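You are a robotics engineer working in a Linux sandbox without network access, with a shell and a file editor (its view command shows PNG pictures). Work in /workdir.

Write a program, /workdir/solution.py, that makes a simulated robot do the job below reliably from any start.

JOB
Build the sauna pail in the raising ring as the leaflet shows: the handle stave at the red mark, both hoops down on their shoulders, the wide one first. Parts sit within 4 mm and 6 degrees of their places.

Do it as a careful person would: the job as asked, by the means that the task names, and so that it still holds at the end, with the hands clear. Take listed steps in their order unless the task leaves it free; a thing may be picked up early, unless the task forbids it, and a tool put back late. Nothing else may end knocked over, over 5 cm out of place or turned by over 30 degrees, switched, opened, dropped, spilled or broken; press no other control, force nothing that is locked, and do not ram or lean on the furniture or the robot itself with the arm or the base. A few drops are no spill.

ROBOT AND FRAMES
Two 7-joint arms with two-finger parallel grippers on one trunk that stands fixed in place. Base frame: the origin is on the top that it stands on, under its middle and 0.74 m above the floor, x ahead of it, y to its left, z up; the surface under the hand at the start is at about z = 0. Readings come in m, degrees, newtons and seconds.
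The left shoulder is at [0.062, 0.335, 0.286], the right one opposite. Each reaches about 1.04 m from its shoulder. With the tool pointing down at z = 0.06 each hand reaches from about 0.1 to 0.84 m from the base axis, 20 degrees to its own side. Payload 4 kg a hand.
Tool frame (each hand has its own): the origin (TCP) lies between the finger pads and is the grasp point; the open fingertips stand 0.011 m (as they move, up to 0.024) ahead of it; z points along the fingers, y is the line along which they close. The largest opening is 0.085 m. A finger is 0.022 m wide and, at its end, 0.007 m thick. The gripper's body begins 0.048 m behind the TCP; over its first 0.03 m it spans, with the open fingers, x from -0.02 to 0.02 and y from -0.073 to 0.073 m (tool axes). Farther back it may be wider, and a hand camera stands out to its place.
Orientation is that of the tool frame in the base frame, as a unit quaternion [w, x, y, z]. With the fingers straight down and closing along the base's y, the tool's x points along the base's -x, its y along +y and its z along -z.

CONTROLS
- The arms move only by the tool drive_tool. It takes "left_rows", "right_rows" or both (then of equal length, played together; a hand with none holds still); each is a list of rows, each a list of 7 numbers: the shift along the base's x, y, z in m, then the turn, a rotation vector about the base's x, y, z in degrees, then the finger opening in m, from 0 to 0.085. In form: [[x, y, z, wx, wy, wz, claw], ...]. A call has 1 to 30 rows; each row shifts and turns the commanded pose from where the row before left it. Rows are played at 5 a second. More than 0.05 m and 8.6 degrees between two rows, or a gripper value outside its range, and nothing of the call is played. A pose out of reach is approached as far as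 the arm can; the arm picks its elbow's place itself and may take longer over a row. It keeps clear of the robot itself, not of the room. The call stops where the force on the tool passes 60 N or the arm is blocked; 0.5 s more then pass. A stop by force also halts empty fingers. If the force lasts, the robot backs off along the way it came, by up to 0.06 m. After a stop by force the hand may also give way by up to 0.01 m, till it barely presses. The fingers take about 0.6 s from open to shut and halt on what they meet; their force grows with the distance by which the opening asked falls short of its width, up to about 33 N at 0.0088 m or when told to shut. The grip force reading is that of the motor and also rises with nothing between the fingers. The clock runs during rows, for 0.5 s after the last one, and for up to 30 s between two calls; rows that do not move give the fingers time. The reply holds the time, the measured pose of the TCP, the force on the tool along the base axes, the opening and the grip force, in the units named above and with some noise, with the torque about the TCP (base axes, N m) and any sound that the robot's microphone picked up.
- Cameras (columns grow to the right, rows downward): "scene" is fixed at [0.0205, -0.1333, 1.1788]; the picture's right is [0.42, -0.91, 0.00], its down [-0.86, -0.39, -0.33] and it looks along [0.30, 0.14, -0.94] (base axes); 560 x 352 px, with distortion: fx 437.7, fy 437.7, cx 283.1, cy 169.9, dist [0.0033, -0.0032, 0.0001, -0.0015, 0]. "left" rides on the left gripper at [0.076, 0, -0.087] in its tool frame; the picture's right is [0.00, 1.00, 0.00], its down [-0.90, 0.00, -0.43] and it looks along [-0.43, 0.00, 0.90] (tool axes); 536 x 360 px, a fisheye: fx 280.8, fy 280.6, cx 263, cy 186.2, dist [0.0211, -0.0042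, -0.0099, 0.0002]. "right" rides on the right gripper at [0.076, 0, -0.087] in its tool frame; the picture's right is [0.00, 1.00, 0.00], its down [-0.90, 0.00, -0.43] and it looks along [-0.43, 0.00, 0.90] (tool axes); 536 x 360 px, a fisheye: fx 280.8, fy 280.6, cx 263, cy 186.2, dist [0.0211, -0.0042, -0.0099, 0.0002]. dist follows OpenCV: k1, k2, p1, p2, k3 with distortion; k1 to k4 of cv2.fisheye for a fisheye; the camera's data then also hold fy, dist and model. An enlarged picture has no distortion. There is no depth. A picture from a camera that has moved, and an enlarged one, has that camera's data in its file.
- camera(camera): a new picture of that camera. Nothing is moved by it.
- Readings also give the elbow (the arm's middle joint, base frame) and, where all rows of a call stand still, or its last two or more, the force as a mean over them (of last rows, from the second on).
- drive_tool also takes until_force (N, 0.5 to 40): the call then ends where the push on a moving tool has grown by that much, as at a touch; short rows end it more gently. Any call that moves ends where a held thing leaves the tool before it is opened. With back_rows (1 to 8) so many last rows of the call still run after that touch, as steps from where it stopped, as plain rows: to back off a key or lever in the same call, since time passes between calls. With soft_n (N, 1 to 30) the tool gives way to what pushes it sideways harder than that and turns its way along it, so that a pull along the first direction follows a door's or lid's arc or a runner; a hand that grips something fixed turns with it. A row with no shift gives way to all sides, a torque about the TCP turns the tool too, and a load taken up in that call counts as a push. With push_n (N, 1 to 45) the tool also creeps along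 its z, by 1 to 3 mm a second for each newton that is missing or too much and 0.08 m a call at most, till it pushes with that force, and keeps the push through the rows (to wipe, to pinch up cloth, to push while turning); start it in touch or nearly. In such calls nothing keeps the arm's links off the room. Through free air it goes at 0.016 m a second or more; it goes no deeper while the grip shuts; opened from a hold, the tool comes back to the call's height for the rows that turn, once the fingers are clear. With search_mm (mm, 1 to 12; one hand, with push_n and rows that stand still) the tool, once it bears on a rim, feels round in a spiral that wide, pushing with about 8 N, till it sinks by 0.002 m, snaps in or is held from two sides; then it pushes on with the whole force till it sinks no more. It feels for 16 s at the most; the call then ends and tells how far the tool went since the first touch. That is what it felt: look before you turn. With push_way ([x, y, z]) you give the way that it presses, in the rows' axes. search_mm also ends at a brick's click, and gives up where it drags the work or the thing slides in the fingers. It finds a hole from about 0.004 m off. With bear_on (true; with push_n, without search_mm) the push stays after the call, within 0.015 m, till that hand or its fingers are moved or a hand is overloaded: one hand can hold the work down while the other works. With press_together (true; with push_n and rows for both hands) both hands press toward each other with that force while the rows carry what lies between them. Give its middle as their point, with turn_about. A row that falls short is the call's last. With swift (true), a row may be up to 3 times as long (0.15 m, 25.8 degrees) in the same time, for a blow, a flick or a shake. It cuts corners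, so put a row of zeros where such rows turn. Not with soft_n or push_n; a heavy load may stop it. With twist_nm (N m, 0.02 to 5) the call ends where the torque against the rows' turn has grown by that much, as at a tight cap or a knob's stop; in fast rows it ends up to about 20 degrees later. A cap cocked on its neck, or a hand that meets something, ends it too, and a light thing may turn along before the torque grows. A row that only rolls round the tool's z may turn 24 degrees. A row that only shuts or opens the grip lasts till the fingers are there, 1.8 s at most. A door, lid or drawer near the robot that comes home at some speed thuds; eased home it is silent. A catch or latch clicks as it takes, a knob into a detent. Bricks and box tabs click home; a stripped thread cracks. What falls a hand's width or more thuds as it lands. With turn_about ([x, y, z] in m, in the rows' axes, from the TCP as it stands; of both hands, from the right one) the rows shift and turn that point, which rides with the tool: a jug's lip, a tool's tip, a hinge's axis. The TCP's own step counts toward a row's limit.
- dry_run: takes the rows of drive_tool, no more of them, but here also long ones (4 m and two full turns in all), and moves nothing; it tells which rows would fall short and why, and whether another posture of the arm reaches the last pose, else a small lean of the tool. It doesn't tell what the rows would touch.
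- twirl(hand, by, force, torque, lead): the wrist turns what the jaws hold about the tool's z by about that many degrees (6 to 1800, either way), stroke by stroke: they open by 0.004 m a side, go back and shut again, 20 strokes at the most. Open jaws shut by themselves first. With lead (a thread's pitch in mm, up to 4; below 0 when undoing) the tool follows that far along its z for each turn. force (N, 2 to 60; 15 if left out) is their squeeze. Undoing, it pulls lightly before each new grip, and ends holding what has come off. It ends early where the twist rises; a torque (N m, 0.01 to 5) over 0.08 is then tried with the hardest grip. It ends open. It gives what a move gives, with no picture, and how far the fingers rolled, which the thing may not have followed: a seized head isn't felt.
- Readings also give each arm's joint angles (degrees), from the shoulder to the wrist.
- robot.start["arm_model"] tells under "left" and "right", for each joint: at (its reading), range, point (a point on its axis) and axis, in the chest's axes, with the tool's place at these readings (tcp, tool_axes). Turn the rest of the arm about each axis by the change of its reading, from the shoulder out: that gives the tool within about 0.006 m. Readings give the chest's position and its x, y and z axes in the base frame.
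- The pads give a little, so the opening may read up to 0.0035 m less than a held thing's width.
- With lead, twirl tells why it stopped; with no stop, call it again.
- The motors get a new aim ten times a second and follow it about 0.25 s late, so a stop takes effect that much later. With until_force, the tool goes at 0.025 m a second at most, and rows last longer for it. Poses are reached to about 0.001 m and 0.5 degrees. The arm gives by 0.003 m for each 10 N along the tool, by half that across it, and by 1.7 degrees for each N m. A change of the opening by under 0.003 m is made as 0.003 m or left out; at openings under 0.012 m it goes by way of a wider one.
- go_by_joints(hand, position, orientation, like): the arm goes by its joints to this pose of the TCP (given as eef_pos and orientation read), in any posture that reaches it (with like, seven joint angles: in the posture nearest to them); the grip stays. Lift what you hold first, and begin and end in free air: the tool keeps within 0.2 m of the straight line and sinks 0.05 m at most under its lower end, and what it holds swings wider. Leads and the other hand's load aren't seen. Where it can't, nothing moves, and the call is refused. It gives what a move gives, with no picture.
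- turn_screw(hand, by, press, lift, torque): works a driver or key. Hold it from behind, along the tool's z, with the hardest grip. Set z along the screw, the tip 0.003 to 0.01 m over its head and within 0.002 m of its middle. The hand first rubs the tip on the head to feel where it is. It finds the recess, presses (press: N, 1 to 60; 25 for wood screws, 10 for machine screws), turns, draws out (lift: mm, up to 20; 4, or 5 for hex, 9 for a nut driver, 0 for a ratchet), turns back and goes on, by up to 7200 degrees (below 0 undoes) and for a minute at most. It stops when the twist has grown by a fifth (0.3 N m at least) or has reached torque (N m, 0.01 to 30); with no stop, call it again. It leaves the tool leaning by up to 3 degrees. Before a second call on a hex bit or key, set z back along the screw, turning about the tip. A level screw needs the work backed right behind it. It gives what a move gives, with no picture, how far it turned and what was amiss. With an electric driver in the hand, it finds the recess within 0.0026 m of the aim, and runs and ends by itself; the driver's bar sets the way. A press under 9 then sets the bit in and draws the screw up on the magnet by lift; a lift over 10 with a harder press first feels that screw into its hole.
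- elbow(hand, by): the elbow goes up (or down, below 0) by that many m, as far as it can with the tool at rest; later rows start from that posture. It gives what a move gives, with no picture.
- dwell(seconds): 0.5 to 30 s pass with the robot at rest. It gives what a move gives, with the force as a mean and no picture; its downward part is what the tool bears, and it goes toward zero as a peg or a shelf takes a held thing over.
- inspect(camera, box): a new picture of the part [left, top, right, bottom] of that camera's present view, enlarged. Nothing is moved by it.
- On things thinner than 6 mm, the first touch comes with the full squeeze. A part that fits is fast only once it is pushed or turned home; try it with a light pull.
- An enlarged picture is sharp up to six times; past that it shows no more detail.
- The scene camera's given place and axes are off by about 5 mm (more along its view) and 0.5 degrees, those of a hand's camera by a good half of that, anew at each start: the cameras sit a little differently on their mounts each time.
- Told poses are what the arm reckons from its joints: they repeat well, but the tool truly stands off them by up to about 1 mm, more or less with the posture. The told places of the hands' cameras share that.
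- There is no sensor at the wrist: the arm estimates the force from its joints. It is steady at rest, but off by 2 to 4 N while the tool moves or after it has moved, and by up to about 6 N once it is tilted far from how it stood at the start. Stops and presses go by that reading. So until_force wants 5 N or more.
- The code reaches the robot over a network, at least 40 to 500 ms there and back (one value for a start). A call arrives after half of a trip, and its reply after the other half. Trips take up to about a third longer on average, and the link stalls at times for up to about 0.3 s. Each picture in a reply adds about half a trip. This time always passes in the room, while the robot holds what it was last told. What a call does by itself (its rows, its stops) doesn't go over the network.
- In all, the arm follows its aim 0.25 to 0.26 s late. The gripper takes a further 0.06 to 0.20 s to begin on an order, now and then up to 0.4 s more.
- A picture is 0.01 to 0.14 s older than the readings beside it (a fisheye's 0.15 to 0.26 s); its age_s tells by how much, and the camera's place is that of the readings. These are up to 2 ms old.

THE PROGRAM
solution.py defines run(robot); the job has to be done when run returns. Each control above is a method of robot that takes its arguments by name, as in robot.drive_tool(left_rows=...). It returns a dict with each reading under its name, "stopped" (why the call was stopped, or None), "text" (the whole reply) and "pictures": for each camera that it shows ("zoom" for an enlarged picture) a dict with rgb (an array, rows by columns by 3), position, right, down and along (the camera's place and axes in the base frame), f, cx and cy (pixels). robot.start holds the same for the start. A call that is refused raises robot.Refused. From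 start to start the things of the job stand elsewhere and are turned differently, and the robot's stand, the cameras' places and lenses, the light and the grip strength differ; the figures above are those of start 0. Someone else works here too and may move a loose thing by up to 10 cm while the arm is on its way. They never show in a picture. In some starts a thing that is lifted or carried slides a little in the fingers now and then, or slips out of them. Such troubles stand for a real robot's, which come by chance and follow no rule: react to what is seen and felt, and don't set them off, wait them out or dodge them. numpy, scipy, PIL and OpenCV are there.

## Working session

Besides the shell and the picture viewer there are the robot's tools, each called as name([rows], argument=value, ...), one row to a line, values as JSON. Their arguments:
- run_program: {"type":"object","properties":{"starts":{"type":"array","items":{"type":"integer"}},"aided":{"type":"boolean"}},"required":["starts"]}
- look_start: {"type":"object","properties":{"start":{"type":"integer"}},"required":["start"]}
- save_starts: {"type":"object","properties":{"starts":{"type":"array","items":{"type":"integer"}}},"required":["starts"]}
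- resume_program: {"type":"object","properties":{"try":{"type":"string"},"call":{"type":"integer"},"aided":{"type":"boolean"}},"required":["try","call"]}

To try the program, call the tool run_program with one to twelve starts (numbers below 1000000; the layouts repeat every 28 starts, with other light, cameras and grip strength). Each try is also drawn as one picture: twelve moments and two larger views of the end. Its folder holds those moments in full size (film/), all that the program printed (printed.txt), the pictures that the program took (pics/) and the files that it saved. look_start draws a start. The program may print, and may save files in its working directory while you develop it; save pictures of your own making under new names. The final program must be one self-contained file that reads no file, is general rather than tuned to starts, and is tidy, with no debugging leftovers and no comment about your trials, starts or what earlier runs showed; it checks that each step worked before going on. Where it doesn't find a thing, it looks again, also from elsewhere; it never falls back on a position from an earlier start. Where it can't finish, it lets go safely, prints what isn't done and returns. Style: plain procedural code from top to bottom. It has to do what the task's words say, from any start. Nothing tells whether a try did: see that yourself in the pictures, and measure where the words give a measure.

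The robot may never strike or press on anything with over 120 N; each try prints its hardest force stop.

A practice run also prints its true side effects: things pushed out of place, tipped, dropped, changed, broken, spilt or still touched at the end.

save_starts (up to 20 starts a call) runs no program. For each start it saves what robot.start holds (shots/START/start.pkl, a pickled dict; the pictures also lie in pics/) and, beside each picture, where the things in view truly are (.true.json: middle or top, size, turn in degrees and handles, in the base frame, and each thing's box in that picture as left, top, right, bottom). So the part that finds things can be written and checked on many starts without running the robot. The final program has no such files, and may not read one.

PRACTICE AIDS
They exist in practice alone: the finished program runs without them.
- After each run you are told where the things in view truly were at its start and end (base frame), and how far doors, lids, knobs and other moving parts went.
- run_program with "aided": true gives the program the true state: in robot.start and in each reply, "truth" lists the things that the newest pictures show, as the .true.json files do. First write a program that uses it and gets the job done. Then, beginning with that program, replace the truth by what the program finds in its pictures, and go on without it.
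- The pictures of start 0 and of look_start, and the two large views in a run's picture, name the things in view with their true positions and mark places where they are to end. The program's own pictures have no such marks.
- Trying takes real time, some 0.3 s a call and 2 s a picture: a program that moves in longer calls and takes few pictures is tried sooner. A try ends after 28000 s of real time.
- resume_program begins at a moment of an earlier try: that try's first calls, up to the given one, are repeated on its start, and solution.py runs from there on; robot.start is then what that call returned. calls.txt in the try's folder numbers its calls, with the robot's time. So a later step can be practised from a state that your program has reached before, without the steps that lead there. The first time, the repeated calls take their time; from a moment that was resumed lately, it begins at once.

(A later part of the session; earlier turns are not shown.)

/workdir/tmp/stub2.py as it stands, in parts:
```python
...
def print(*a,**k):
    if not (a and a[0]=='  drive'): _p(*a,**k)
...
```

run_program(starts=[26,27,1016,1017,1018,1019,1020,1021,1022,1023,1024,1025])

```text
start 26: the program ran to its end; ended at 1859 s after 561 calls; force stops 0; side effects: none; picture: runs/025_start26/film.png
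truly, at the start (base frame, m): handle stave middle [0.262, 0.447, 0.005], turned -124.0 degrees; pail stave middle [0.163, 0.193, 0.007], turned -141.0 degrees; pail stave middle [0.335, 0.25, 0.066], turned 90.0 degrees; pail stave middle [0.335, 0.204, 0.066], turned 90.0 degrees; pail stave middle [0.136, -0.011, 0.006], turned 89.0 degrees; pail stave middle [0.346, 0.063, 0.007], turned -56.0 degrees; pail stave middle [0.454, -0.222, 0.007], turned 171.0 degrees; pail stave middle [0.449, -0.358, 0.015], turned 110.0 degrees; pail stave middle [0.335, -0.347, 0.066], turned -90.0 degrees; pail stave middle [0.213, -0.281, 0.006], turned -145.0 degrees; pail stave middle [0.188, -0.434, 0.007], turned -147.0 degrees; wide hoop middle [0.488, 0.233, 0.011], turned -86.0 degrees; narrow hoop middle [0.495, -0.461, 0.007], turned -173.0 degrees; leaflet middle [0.64, -0.079, 0.133], turned -90.0 degrees
truly, at the end (base frame, m): handle stave middle [0.386, -0.06, 0.106], turned 0.0 degrees; pail stave middle [0.348, -0.12, 0.07], turned -65.0 degrees; pail stave middle [0.31, 0.006, 0.07], turned 98.0 degrees; pail stave middle [0.348, 0.001, 0.07], turned 65.0 degrees; pail stave middle [0.276, -0.01, 0.07], turned 131.0 degrees; pail stave middle [0.377, -0.096, 0.07], turned -32.0 degrees; pail stave middle [0.277, -0.111, 0.07], turned -131.0 degrees; pail stave middle [0.256, -0.08, 0.07], turned -163.0 degrees; pail stave middle [0.376, -0.023, 0.07], turned 33.0 degrees; pail stave middle [0.256, -0.042, 0.07], turned 164.0 degrees; pail stave middle [0.311, -0.126, 0.07], turned -98.0 degrees; wide hoop middle [0.32, -0.06, 0.053], turned -97.0 degrees; narrow hoop middle [0.321, -0.061, 0.103], turned -65.0 degrees
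The pail is built.

start 27: the program ran to its end; ended at 1897 s after 564 calls; force stops 0; side effects: none; picture: runs/025_start27/film.png
truly, at the start (base frame, m): handle stave middle [0.237, 0.296, 0.022], turned 30.0 degrees; pail stave middle [0.335, 0.296, 0.066], turned 90.0 degrees; pail stave middle [0.165, 0.339, 0.006], turned -71.0 degrees; pail stave middle [0.223, 0.283, 0.012], turned 1.0 degrees; pail stave middle [0.155, 0.123, 0.007], turned -76.0 degrees; pail stave middle [0.246, 0.1, 0.007], turned -39.0 degrees; pail stave middle [0.386, -0.227, 0.007], turned 99.0 degrees; pail stave middle [0.268, -0.317, 0.007], turned -148.0 degrees; pail stave middle [0.335, -0.347, 0.066], turned -90.0 degrees; pail stave middle [0.335, -0.393, 0.066], turned -90.0 degrees; pail stave middle [0.46, -0.517, 0.007], turned -31.0 degrees; wide hoop middle [0.476, 0.276, 0.011], turned -82.0 degrees; narrow hoop middle [0.56, -0.369, 0.007], turned -12.0 degrees; leaflet middle [0.635, -0.052, 0.133], turned -88.0 degrees
truly, at the end (base frame, m): handle stave middle [0.386, -0.06, 0.106], turned -1.0 degrees; pail stave middle [0.312, 0.007, 0.07], turned 97.0 degrees; pail stave middle [0.347, -0.121, 0.07], turned -65.0 degrees; pail stave middle [0.276, -0.111, 0.07], turned -130.0 degrees; pail stave middle [0.256, -0.079, 0.07], turned -164.0 degrees; pail stave middle [0.277, -0.008, 0.07], turned 131.0 degrees; pail stave middle [0.255, -0.041, 0.07], turned 164.0 degrees; pail stave middle [0.31, -0.126, 0.07], turned -98.0 degrees; pail stave middle [0.377, -0.024, 0.07], turned 33.0 degrees; pail stave middle [0.349, 0.001, 0.07], turned 65.0 degrees; pail stave middle [0.376, -0.096, 0.07], turned -33.0 degrees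; wide hoop middle [0.32, -0.06, 0.053], turned -71.0 degrees; narrow hoop middle [0.32, -0.06, 0.103], turned 44.0 degrees
The pail is built.

start 1016: the program ran to its end; ended at 1863 s after 588 calls; force stops 0; side effects: none; picture: runs/025_start1016/film.png
truly, at the start (base frame, m): handle stave middle [0.214, 0.379, 0.005], turned 75.0 degrees; pail stave middle [0.285, 0.346, 0.066], turned 90.0 degrees; pail stave middle [0.285, 0.3, 0.066], turned 90.0 degrees; pail stave middle [0.191, 0.245, 0.007], turned 88.0 degrees; pail stave middle [0.285, 0.208, 0.066], turned 90.0 degrees; pail stave middle [0.202, 0.185, 0.007], turned -165.0 degrees; pail stave middle [0.192, -0.147, 0.006], turned -52.0 degrees; pail stave middle [0.191, -0.262, 0.007], turned 157.0 degrees; pail stave middle [0.203, -0.269, 0.017], turned -67.0 degrees; pail stave middle [0.187, -0.382, 0.007], turned -14.0 degrees; pail stave middle [0.428, -0.464, 0.007], turned 172.0 degrees; wide hoop middle [0.448, 0.328, 0.011], turned -89.0 degrees; narrow hoop middle [0.404, -0.259, 0.007], turned -96.0 degrees; leaflet middle [0.599, -0.01, 0.133], turned -90.0 degrees
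truly, at the end (base frame, m): handle stave middle [0.336, -0.011, 0.106], turned 0.0 degrees; pail stave middle [0.298, 0.05, 0.07], turned 65.0 degrees; pail stave middle [0.261, 0.056, 0.07], turned 98.0 degrees; pail stave middle [0.297, -0.071, 0.07], turned -65.0 degrees; pail stave middle [0.226, 0.04, 0.07], turned 130.0 degrees; pail stave middle [0.326, -0.047, 0.07], turned -33.0 degrees; pail stave middle [0.326, 0.025, 0.07], turned 33.0 degrees; pail stave middle [0.206, -0.029, 0.07], turned -164.0 degrees; pail stave middle [0.205, 0.009, 0.07], turned 164.0 degrees; pail stave middle [0.226, -0.061, 0.07], turned -131.0 degrees; pail stave middle [0.26, -0.076, 0.07], turned -98.0 degrees; wide hoop middle [0.27, -0.01, 0.053], turned -46.0 degrees; narrow hoop middle [0.269, -0.012, 0.103], turned -123.0 degrees
The pail is built.

start 1017: the program ran to its end; ended at 1575 s after 536 calls; force stops 0; side effects: none; picture: runs/025_start1017/film.png
truly, at the start (base frame, m): handle stave middle [0.214, 0.315, 0.005], turned 112.0 degrees; pail stave middle [0.335, 0.296, 0.066], turned 90.0 degrees; pail stave middle [0.411, 0.327, 0.006], turned -107.0 degrees; pail stave middle [0.335, 0.204, 0.066], turned 90.0 degrees; pail stave middle [0.389, 0.182, 0.058], turned 143.0 degrees; pail stave middle [0.312, 0.069, 0.006], turned -3.0 degrees; pail stave middle [0.158, -0.133, 0.007], turned -93.0 degrees; pail stave middle [0.255, -0.281, 0.007], turned 62.0 degrees; pail stave middle [0.335, -0.347, 0.066], turned -90.0 degrees; pail stave middle [0.239, -0.367, 0.007], turned 17.0 degrees; pail stave middle [0.223, -0.506, 0.007], turned -132.0 degrees; wide hoop middle [0.536, 0.3, 0.011], turned 17.0 degrees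; narrow hoop middle [0.496, -0.355, 0.007], turned -92.0 degrees; leaflet middle [0.566, -0.044, 0.133], turned -87.0 degrees
truly, at the end (base frame, m): handle stave middle [0.386, -0.06, 0.106], turned -1.0 degrees; pail stave middle [0.311, 0.007, 0.07], turned 98.0 degrees; pail stave middle [0.276, -0.111, 0.07], turned -131.0 degrees; pail stave middle [0.277, -0.009, 0.07], turned 130.0 degrees; pail stave middle [0.256, -0.04, 0.07], turned 164.0 degrees; pail stave middle [0.377, -0.023, 0.07], turned 33.0 degrees; pail stave middle [0.256, -0.078, 0.07], turned -164.0 degrees; pail stave middle [0.376, -0.096, 0.07], turned -33.0 degrees; pail stave middle [0.348, 0.001, 0.07], turned 65.0 degrees; pail stave middle [0.31, -0.126, 0.07], turned -98.0 degrees; pail stave middle [0.348, -0.121, 0.07], turned -66.0 degrees; wide hoop middle [0.32, -0.06, 0.053], turned -43.0 degrees; narrow hoop middle [0.32, -0.061, 0.103], turned -96.0 degrees
The pail is built.

start 1018: the program ran to its end; ended at 1534 s after 520 calls; force stops 0; side effects: none; picture: runs/025_start1018/film.png
truly, at the start (base frame, m): handle stave middle [0.177, 0.381, 0.005], turned 40.0 degrees; pail stave middle [0.335, 0.396, 0.066], turned 90.0 degrees; pail stave middle [0.335, 0.35, 0.066], turned 90.0 degrees; pail stave middle [0.254, 0.254, 0.02], turned 172.0 degrees; pail stave middle [0.287, 0.184, 0.023], turned 130.0 degrees; pail stave middle [0.205, 0.189, 0.006], turned -60.0 degrees; pail stave middle [0.455, -0.114, 0.007], turned 93.0 degrees; pail stave middle [0.266, -0.226, 0.007], turned 83.0 degrees; pail stave middle [0.335, -0.247, 0.066], turned -90.0 degrees; pail stave middle [0.335, -0.293, 0.066], turned -90.0 degrees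; pail stave middle [0.224, -0.334, 0.007], turned -126.0 degrees; wide hoop middle [0.51, 0.363, 0.011], turned -105.0 degrees; narrow hoop middle [0.495, -0.343, 0.007], turned -34.0 degrees; leaflet middle [0.638, 0.032, 0.133], turned -88.0 degrees
truly, at the end (base frame, m): handle stave middle [0.386, 0.04, 0.106], turned 0.0 degrees; pail stave middle [0.31, 0.107, 0.07], turned 98.0 degrees; pail stave middle [0.276, 0.091, 0.07], turned 131.0 degrees; pail stave middle [0.255, 0.022, 0.07], turned -164.0 degrees; pail stave middle [0.276, -0.011, 0.07], turned -131.0 degrees; pail stave middle [0.256, 0.059, 0.07], turned 164.0 degrees; pail stave middle [0.348, -0.021, 0.07], turned -66.0 degrees; pail stave middle [0.376, 0.003, 0.07], turned -33.0 degrees; pail stave middle [0.348, 0.101, 0.07], turned 65.0 degrees; pail stave middle [0.377, 0.076, 0.07], turned 32.0 degrees; pail stave middle [0.31, -0.026, 0.07], turned -98.0 degrees; wide hoop middle [0.32, 0.041, 0.053], turned 166.0 degrees; narrow hoop middle [0.32, 0.039, 0.103], turned 68.0 degrees
The pail is built.

start 1019: the program ran to its end; ended at 1672 s after 559 calls; force stops 0; side effects: none; picture: runs/025_start1019/film.png
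truly, at the start (base frame, m): handle stave middle [0.282, 0.37, 0.005], turned 21.0 degrees; pail stave middle [0.335, 0.296, 0.066], turned 90.0 degrees; pail stave middle [0.335, 0.25, 0.066], turned 90.0 degrees; pail stave middle [0.228, 0.157, 0.006], turned 35.0 degrees; pail stave middle [0.43, 0.134, 0.007], turned -25.0 degrees; pail stave middle [0.419, 0.072, 0.007], turned 162.0 degrees; pail stave middle [0.447, -0.174, 0.007], turned 13.0 degrees; pail stave middle [0.335, -0.301, 0.066], turned -90.0 degrees; pail stave middle [0.335, -0.347, 0.066], turned -90.0 degrees; pail stave middle [0.167, -0.317, 0.007], turned -113.0 degrees; pail stave middle [0.335, -0.439, 0.066], turned -90.0 degrees; wide hoop middle [0.476, 0.314, 0.011], turned -168.0 degrees; narrow hoop middle [0.538, -0.427, 0.007], turned -106.0 degrees; leaflet middle [0.623, -0.057, 0.133], turned -92.0 degrees
truly, at the end (base frame, m): handle stave middle [0.386, -0.06, 0.106], turned 0.0 degrees; pail stave middle [0.276, -0.009, 0.07], turned 131.0 degrees; pail stave middle [0.256, -0.041, 0.07], turned 164.0 degrees; pail stave middle [0.31, -0.126, 0.07], turned -98.0 degrees; pail stave middle [0.347, -0.122, 0.07], turned -65.0 degrees; pail stave middle [0.377, -0.024, 0.07], turned 33.0 degrees; pail stave middle [0.276, -0.111, 0.07], turned -131.0 degrees; pail stave middle [0.311, 0.007, 0.07], turned 98.0 degrees; pail stave middle [0.349, 0.001, 0.07], turned 65.0 degrees; pail stave middle [0.376, -0.097, 0.07], turned -33.0 degrees; pail stave middle [0.256, -0.079, 0.07], turned -164.0 degrees; wide hoop middle [0.32, -0.06, 0.053], turned -158.0 degrees; narrow hoop middle [0.32, -0.06, 0.103], turned 23.0 degrees
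Setback: a part is no longer where it was measured
Setback: the right hand did not lift its part
The pail is built.

start 1020: the program ran to its end; ended at 1538 s after 579 calls; force stops 0; side effects: none; picture: runs/025_start1020/film.png
truly, at the start (base frame, m): handle stave middle [0.387, 0.638, 0.005], turned -165.0 degrees; pail stave middle [0.361, 0.568, 0.03], turned 88.0 degrees; pail stave middle [0.165, 0.432, 0.006], turned -90.0 degrees; pail stave middle [0.208, 0.286, 0.006], turned 176.0 degrees; pail stave middle [0.335, 0.358, 0.066], turned 90.0 degrees; pail stave middle [0.471, 0.282, 0.007], turned 26.0 degrees; pail stave middle [0.27, -0.007, 0.007], turned -13.0 degrees; pail stave middle [0.282, -0.135, 0.025], turned 175.0 degrees; pail stave middle [0.117, -0.124, 0.007], turned -91.0 degrees; pail stave middle [0.335, -0.193, 0.066], turned -90.0 degrees; pail stave middle [0.2, -0.298, 0.006], turned 38.0 degrees; wide hoop middle [0.527, 0.462, 0.011], turned -79.0 degrees; narrow hoop middle [0.517, -0.185, 0.007], turned -86.0 degrees; leaflet middle [0.649, 0.14, 0.133], turned -90.0 degrees
truly, at the end (base frame, m): handle stave middle [0.386, 0.14, 0.106], turned 0.0 degrees; pail stave middle [0.31, 0.074, 0.069], turned -98.0 degrees; pail stave middle [0.348, 0.079, 0.07], turned -66.0 degrees; pail stave middle [0.277, 0.192, 0.07], turned 130.0 degrees; pail stave middle [0.311, 0.207, 0.07], turned 97.0 degrees; pail stave middle [0.255, 0.122, 0.07], turned -164.0 degrees; pail stave middle [0.376, 0.176, 0.07], turned 33.0 degrees; pail stave middle [0.255, 0.159, 0.07], turned 164.0 degrees; pail stave middle [0.377, 0.104, 0.07], turned -32.0 degrees; pail stave middle [0.348, 0.201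, 0.07], turned 66.0 degrees; pail stave middle [0.276, 0.09, 0.07], turned -131.0 degrees; wide hoop middle [0.32, 0.139, 0.053], turned -98.0 degrees; narrow hoop middle [0.32, 0.14, 0.103], turned -74.0 degrees
The pail is built.

start 1021: the program ran to its end; ended at 2211 s after 689 calls; force stops 0; side effects: none; picture: runs/025_start1021/film.png
truly, at the start (base frame, m): handle stave middle [0.239, 0.559, 0.033], turned 176.0 degrees; pail stave middle [0.028, 0.483, 0.007], turned 45.0 degrees; pail stave middle [0.235, 0.5, 0.066], turned 90.0 degrees; pail stave middle [0.235, 0.454, 0.066], turned 90.0 degrees; pail stave middle [0.141, 0.44, 0.007], turned 178.0 degrees; pail stave middle [0.208, 0.317, 0.006], turned -173.0 degrees; pail stave middle [0.308, 0.016, 0.007], turned -86.0 degrees; pail stave middle [0.095, -0.057, 0.007], turned 140.0 degrees; pail stave middle [0.235, -0.097, 0.066], turned -90.0 degrees; pail stave middle [0.168, -0.163, 0.007], turned -125.0 degrees; pail stave middle [0.359, -0.207, 0.006], turned -176.0 degrees; wide hoop middle [0.374, 0.537, 0.011], turned -82.0 degrees; narrow hoop middle [0.38, -0.11, 0.007], turned -90.0 degrees; leaflet middle [0.549, 0.19, 0.133], turned -90.0 degrees
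truly, at the end (base frame, m): handle stave middle [0.286, 0.19, 0.106], turned 0.0 degrees; pail stave middle [0.156, 0.172, 0.07], turned -163.0 degrees; pail stave middle [0.276, 0.226, 0.07], turned 33.0 degrees; pail stave middle [0.211, 0.256, 0.07], turned 98.0 degrees; pail stave middle [0.155, 0.21, 0.07], turned 164.0 degrees; pail stave middle [0.276, 0.154, 0.07], turned -33.0 degrees; pail stave middle [0.176, 0.241, 0.07], turned 131.0 degrees; pail stave middle [0.21, 0.124, 0.07], turned -98.0 degrees; pail stave middle [0.248, 0.251, 0.07], turned 65.0 degrees; pail stave middle [0.176, 0.14, 0.07], turned -131.0 degrees; pail stave middle [0.248, 0.129, 0.07], turned -65.0 degrees; wide hoop middle [0.22, 0.191, 0.053], turned 54.0 degrees; narrow hoop middle [0.22, 0.191, 0.103], turned 50.0 degrees
Setback: the left hand did not lift its part
Setback: a stave is not where it was seen
The pail is built.

start 1022: the program ran to its end; ended at 1496 s after 530 calls; force stops 0; side effects: none; picture: runs/025_start1022/film.png
truly, at the start (base frame, m): handle stave middle [0.296, 0.476, 0.007], turned -91.0 degrees; pail stave middle [0.247, 0.219, 0.019], turned 165.0 degrees; pail stave middle [0.335, 0.25, 0.066], turned 90.0 degrees; pail stave middle [0.121, 0.045, 0.006], turned 41.0 degrees; pail stave middle [0.237, 0.129, 0.006], turned 161.0 degrees; pail stave middle [0.376, 0.074, 0.007], turned -37.0 degrees; pail stave middle [0.366, -0.191, 0.007], turned -108.0 degrees; pail stave middle [0.239, -0.221, 0.006], turned -103.0 degrees; pail stave middle [0.266, -0.317, 0.006], turned -109.0 degrees; pail stave middle [0.335, -0.393, 0.066], turned -90.0 degrees; pail stave middle [0.392, -0.494, 0.007],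 turned 151.0 degrees; wide hoop middle [0.493, 0.257, 0.011], turned -75.0 degrees; narrow hoop middle [0.588, -0.416, 0.007], turned -20.0 degrees; leaflet middle [0.649, -0.06, 0.133], turned -90.0 degrees
truly, at the end (base frame, m): handle stave middle [0.386, -0.06, 0.106], turned 1.0 degrees; pail stave middle [0.276, -0.111, 0.07], turned -130.0 degrees; pail stave middle [0.311, 0.007, 0.07], turned 98.0 degrees; pail stave middle [0.311, -0.126, 0.07], turned -98.0 degrees; pail stave middle [0.349, -0.121, 0.07], turned -66.0 degrees; pail stave middle [0.348, 0.001, 0.07], turned 65.0 degrees; pail stave middle [0.377, -0.024, 0.07], turned 33.0 degrees; pail stave middle [0.256, -0.04, 0.07], turned 163.0 degrees; pail stave middle [0.255, -0.078, 0.07], turned -163.0 degrees; pail stave middle [0.277, -0.009, 0.07], turned 130.0 degrees; pail stave middle [0.376, -0.096, 0.07], turned -33.0 degrees; wide hoop middle [0.32, -0.06, 0.053], turned -100.0 degrees; narrow hoop middle [0.321, -0.061, 0.103], turned 74.0 degrees
The pail is built.

start 1023: the program ran to its end; ended at 1692 s after 551 calls; force stops 0; side effects: none; picture: runs/025_start1023/film.png
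truly, at the start (base frame, m): handle stave middle [0.302, 0.387, 0.005], turned 3.0 degrees; pail stave middle [0.335, 0.296, 0.066], turned 90.0 degrees; pail stave middle [0.244, 0.27, 0.006], turned -135.0 degrees; pail stave middle [0.335, 0.204, 0.066], turned 90.0 degrees; pail stave middle [0.211, 0.105, 0.007], turned 77.0 degrees; pail stave middle [0.459, 0.03, 0.007], turned -99.0 degrees; pail stave middle [0.194, -0.189, 0.007], turned 116.0 degrees; pail stave middle [0.335, -0.301, 0.066], turned -90.0 degrees; pail stave middle [0.216, -0.319, 0.007], turned 40.0 degrees; pail stave middle [0.335, -0.393, 0.066], turned -90.0 degrees; pail stave middle [0.24, -0.422, 0.007], turned 166.0 degrees; wide hoop middle [0.496, 0.282, 0.011], turned 3.0 degrees; narrow hoop middle [0.502, -0.396, 0.007], turned -104.0 degrees; leaflet middle [0.632, -0.05, 0.133], turned -90.0 degrees
truly, at the end (base frame, m): handle stave middle [0.386, -0.06, 0.106], turned 0.0 degrees; pail stave middle [0.31, 0.007, 0.07], turned 98.0 degrees; pail stave middle [0.31, -0.126, 0.07], turned -98.0 degrees; pail stave middle [0.276, -0.009, 0.07], turned 130.0 degrees; pail stave middle [0.276, -0.111, 0.07], turned -131.0 degrees; pail stave middle [0.377, -0.024, 0.07], turned 33.0 degrees; pail stave middle [0.255, -0.079, 0.07], turned -164.0 degrees; pail stave middle [0.256, -0.04, 0.07], turned 164.0 degrees; pail stave middle [0.376, -0.097, 0.07], turned -34.0 degrees; pail stave middle [0.348, 0.001, 0.07], turned 66.0 degrees; pail stave middle [0.347, -0.122, 0.07], turned -66.0 degrees; wide hoop middle [0.32, -0.06, 0.053], turned -1.0 degrees; narrow hoop middle [0.32, -0.06, 0.103], turned 18.0 degrees
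The pail is built.

start 1024: the program ran to its end; ended at 1505 s after 502 calls; force stops 0; side effects: none; picture: runs/025_start1024/film.png
truly, at the start (base frame, m): handle stave middle [0.502, 0.375, 0.005], turned -151.0 degrees; pail stave middle [0.247, 0.397, 0.007], turned -148.0 degrees; pail stave middle [0.335, 0.25, 0.066], turned 90.0 degrees; pail stave middle [0.191, 0.129, 0.007], turned 94.0 degrees; pail stave middle [0.335, 0.158, 0.066], turned 90.0 degrees; pail stave middle [0.413, 0.126, 0.007], turned -121.0 degrees; pail stave middle [0.42, -0.191, 0.007], turned 119.0 degrees; pail stave middle [0.459, -0.233, 0.007], turned -152.0 degrees; pail stave middle [0.335, -0.347, 0.066], turned -90.0 degrees; pail stave middle [0.335, -0.393, 0.066], turned -90.0 degrees; pail stave middle [0.365, -0.539, 0.007], turned 106.0 degrees; wide hoop middle [0.48, 0.24, 0.011], turned -90.0 degrees; narrow hoop middle [0.504, -0.4, 0.007], turned -78.0 degrees; leaflet middle [0.649, -0.06, 0.133], turned -90.0 degrees
truly, at the end (base frame, m): handle stave middle [0.387, -0.059, 0.106], turned 0.0 degrees; pail stave middle [0.348, -0.121, 0.07], turned -65.0 degrees; pail stave middle [0.276, -0.009, 0.07], turned 131.0 degrees; pail stave middle [0.255, -0.079, 0.07], turned -164.0 degrees; pail stave middle [0.255, -0.041, 0.07], turned 164.0 degrees; pail stave middle [0.276, -0.111, 0.07], turned -131.0 degrees; pail stave middle [0.376, -0.023, 0.07], turned 33.0 degrees; pail stave middle [0.377, -0.095, 0.07], turned -33.0 degrees; pail stave middle [0.348, 0.001, 0.07], turned 66.0 degrees; pail stave middle [0.311, 0.007, 0.07], turned 98.0 degrees; pail stave middle [0.311, -0.126, 0.07], turned -98.0 degrees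; wide hoop middle [0.321, -0.06, 0.053], turned -75.0 degrees; narrow hoop middle [0.32, -0.061, 0.103], turned 18.0 degrees
The pail is built.

start 1025: the program ran to its end; ended at 1970 s after 644 calls; force stops 0; side effects: none; picture: runs/025_start1025/film.png
truly, at the start (base frame, m): handle stave middle [0.21, 0.536, 0.005], turned 159.0 degrees; pail stave middle [0.235, 0.446, 0.066], turned 90.0 degrees; pail stave middle [0.159, 0.39, 0.007], turned -72.0 degrees; pail stave middle [0.235, 0.354, 0.066], turned 90.0 degrees; pail stave middle [0.235, 0.308, 0.066], turned 90.0 degrees; pail stave middle [0.165, 0.272, 0.007], turned -149.0 degrees; pail stave middle [0.154, -0.034, 0.007], turned -139.0 degrees; pail stave middle [0.235, -0.151, 0.066], turned -90.0 degrees; pail stave middle [0.235, -0.197, 0.066], turned -90.0 degrees; pail stave middle [0.084, -0.179, 0.007], turned -157.0 degrees; pail stave middle [0.214, -0.38, 0.007], turned 138.0 degrees; wide hoop middle [0.425, 0.404, 0.011], turned -7.0 degrees; narrow hoop middle [0.414, -0.217, 0.007], turned -99.0 degrees; leaflet middle [0.525, 0.093, 0.133], turned -90.0 degrees
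truly, at the end (base frame, m): handle stave middle [0.286, 0.09, 0.106], turned 0.0 degrees; pail stave middle [0.276, 0.126, 0.07], turned 33.0 degrees; pail stave middle [0.276, 0.053, 0.07], turned -33.0 degrees; pail stave middle [0.248, 0.151, 0.07], turned 65.0 degrees; pail stave middle [0.176, 0.14, 0.07], turned 131.0 degrees; pail stave middle [0.176, 0.04, 0.07], turned -130.0 degrees; pail stave middle [0.156, 0.071, 0.07], turned -163.0 degrees; pail stave middle [0.155, 0.109, 0.07], turned 164.0 degrees; pail stave middle [0.21, 0.156, 0.07], turned 98.0 degrees; pail stave middle [0.211, 0.024, 0.07], turned -98.0 degrees; pail stave middle [0.248, 0.029, 0.07], turned -66.0 degrees; wide hoop middle [0.22, 0.09, 0.053], turned 135.0 degrees; narrow hoop middle [0.219, 0.09, 0.103], turned -144.0 degrees
Setback: the left hand did not lift its part
Setback: the right hand did not lift its part
The pail is built.
```

```bash
cd /workdir; cmp solution.py tmp/final_solution.py && echo "solution.py is the file that was run"; grep -c "development wrapper" solution.py; for d in runs/025_*; do echo "$d: $(tr '\n' '|' < $d/printed.txt)"; done; ls runs/025_start27
```

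```text
solution.py is the file that was run
0
runs/025_start1016: The pail is built.|
runs/025_start1017: The pail is built.|
runs/025_start1018: The pail is built.|
runs/025_start1019: Setback: a part is no longer where it was measured|Setback: the right hand did not lift its part|The pail is built.|
runs/025_start1020: The pail is built.|
runs/025_start1021: Setback: the left hand did not lift its part|Setback: a stave is not where it was seen|The pail is built.|
runs/025_start1022: The pail is built.|
runs/025_start1023: The pail is built.|
runs/025_start1024: The pail is built.|
runs/025_start1025: Setback: the left hand did not lift its part|Setback: the right hand did not lift its part|The pail is built.|
runs/025_start26: The pail is built.|
runs/025_start27: The pail is built.|
calls.txt
film
film.png
pics
printed.txt
solution.py
```

View /workdir/runs/025_start27/film.png

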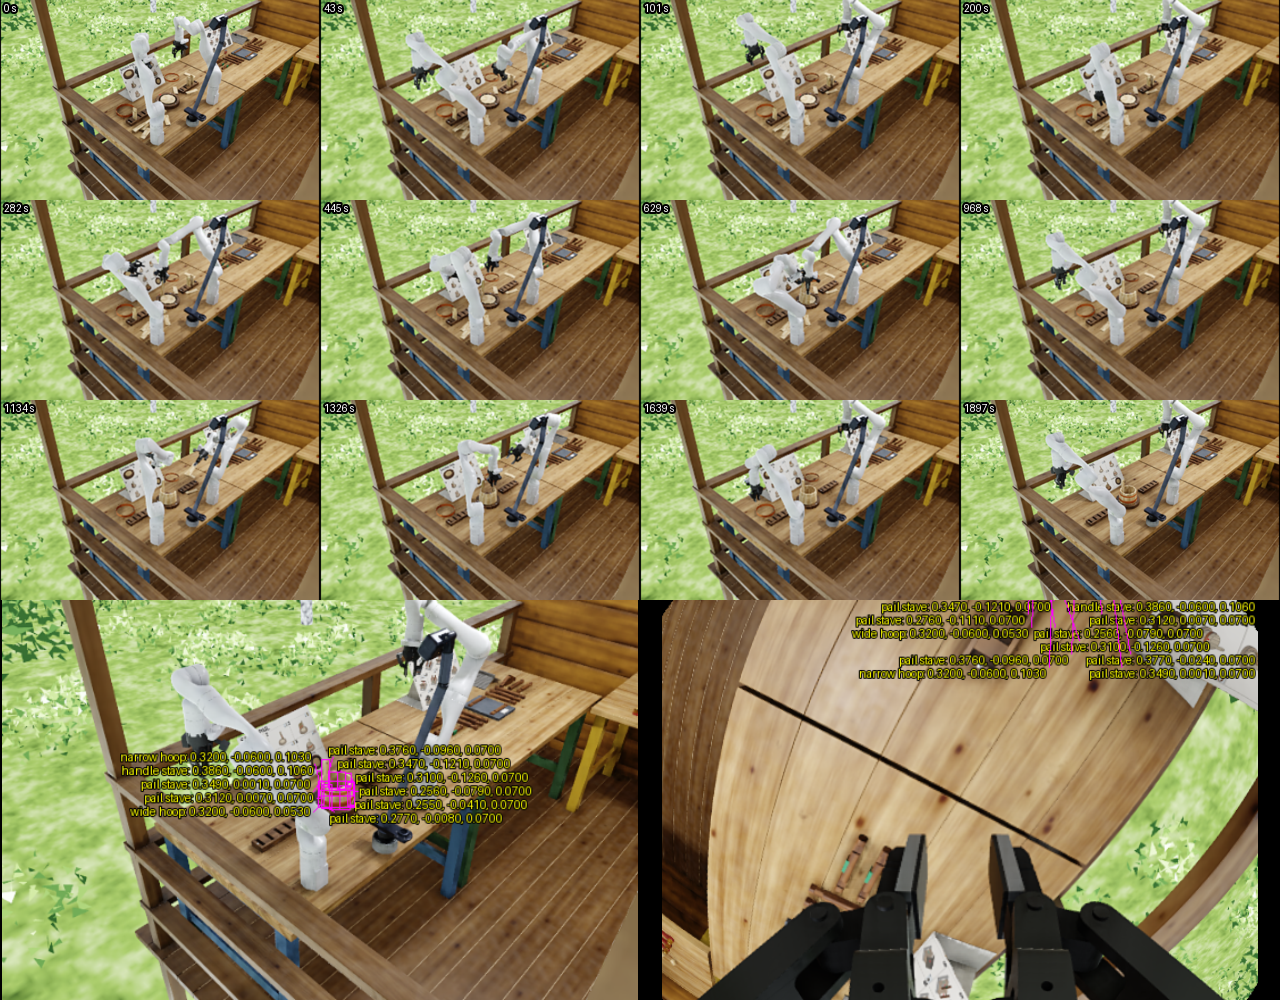

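```bash
cd /workdir && cmp solution.py tmp/final_solution.py && echo identical && wc -l solution.py && python3 -c "import ast;ast.parse(open('solution.py').read());print('parses')" && echo '--- file access / truth use:' && grep -nE "open\(|pickle|imread|imwrite|np\.load|np\.save|\"truth\"|'truth'" solution.py; echo '--- setbacks in the last run:'; for d in runs/025_start*; do echo "== $d"; grep -inE "did not|not where|slip|drop|again|fail|not done|lost" $d/printed.txt | head -8; done
```

```text
identical
2192 solution.py
parses
--- file access / truth use:
--- setbacks in the last run:
== runs/025_start1016
== runs/025_start1017
== runs/025_start1018
== runs/025_start1019
2:Setback: the right hand did not lift its part
== runs/025_start1020
== runs/025_start1021
1:Setback: the left hand did not lift its part
2:Setback: a stave is not where it was seen
== runs/025_start1022
== runs/025_start1023
== runs/025_start1024
== runs/025_start1025
1:Setback: the left hand did not lift its part
2:Setback: the right hand did not lift its part
== runs/025_start26
== runs/025_start27
```

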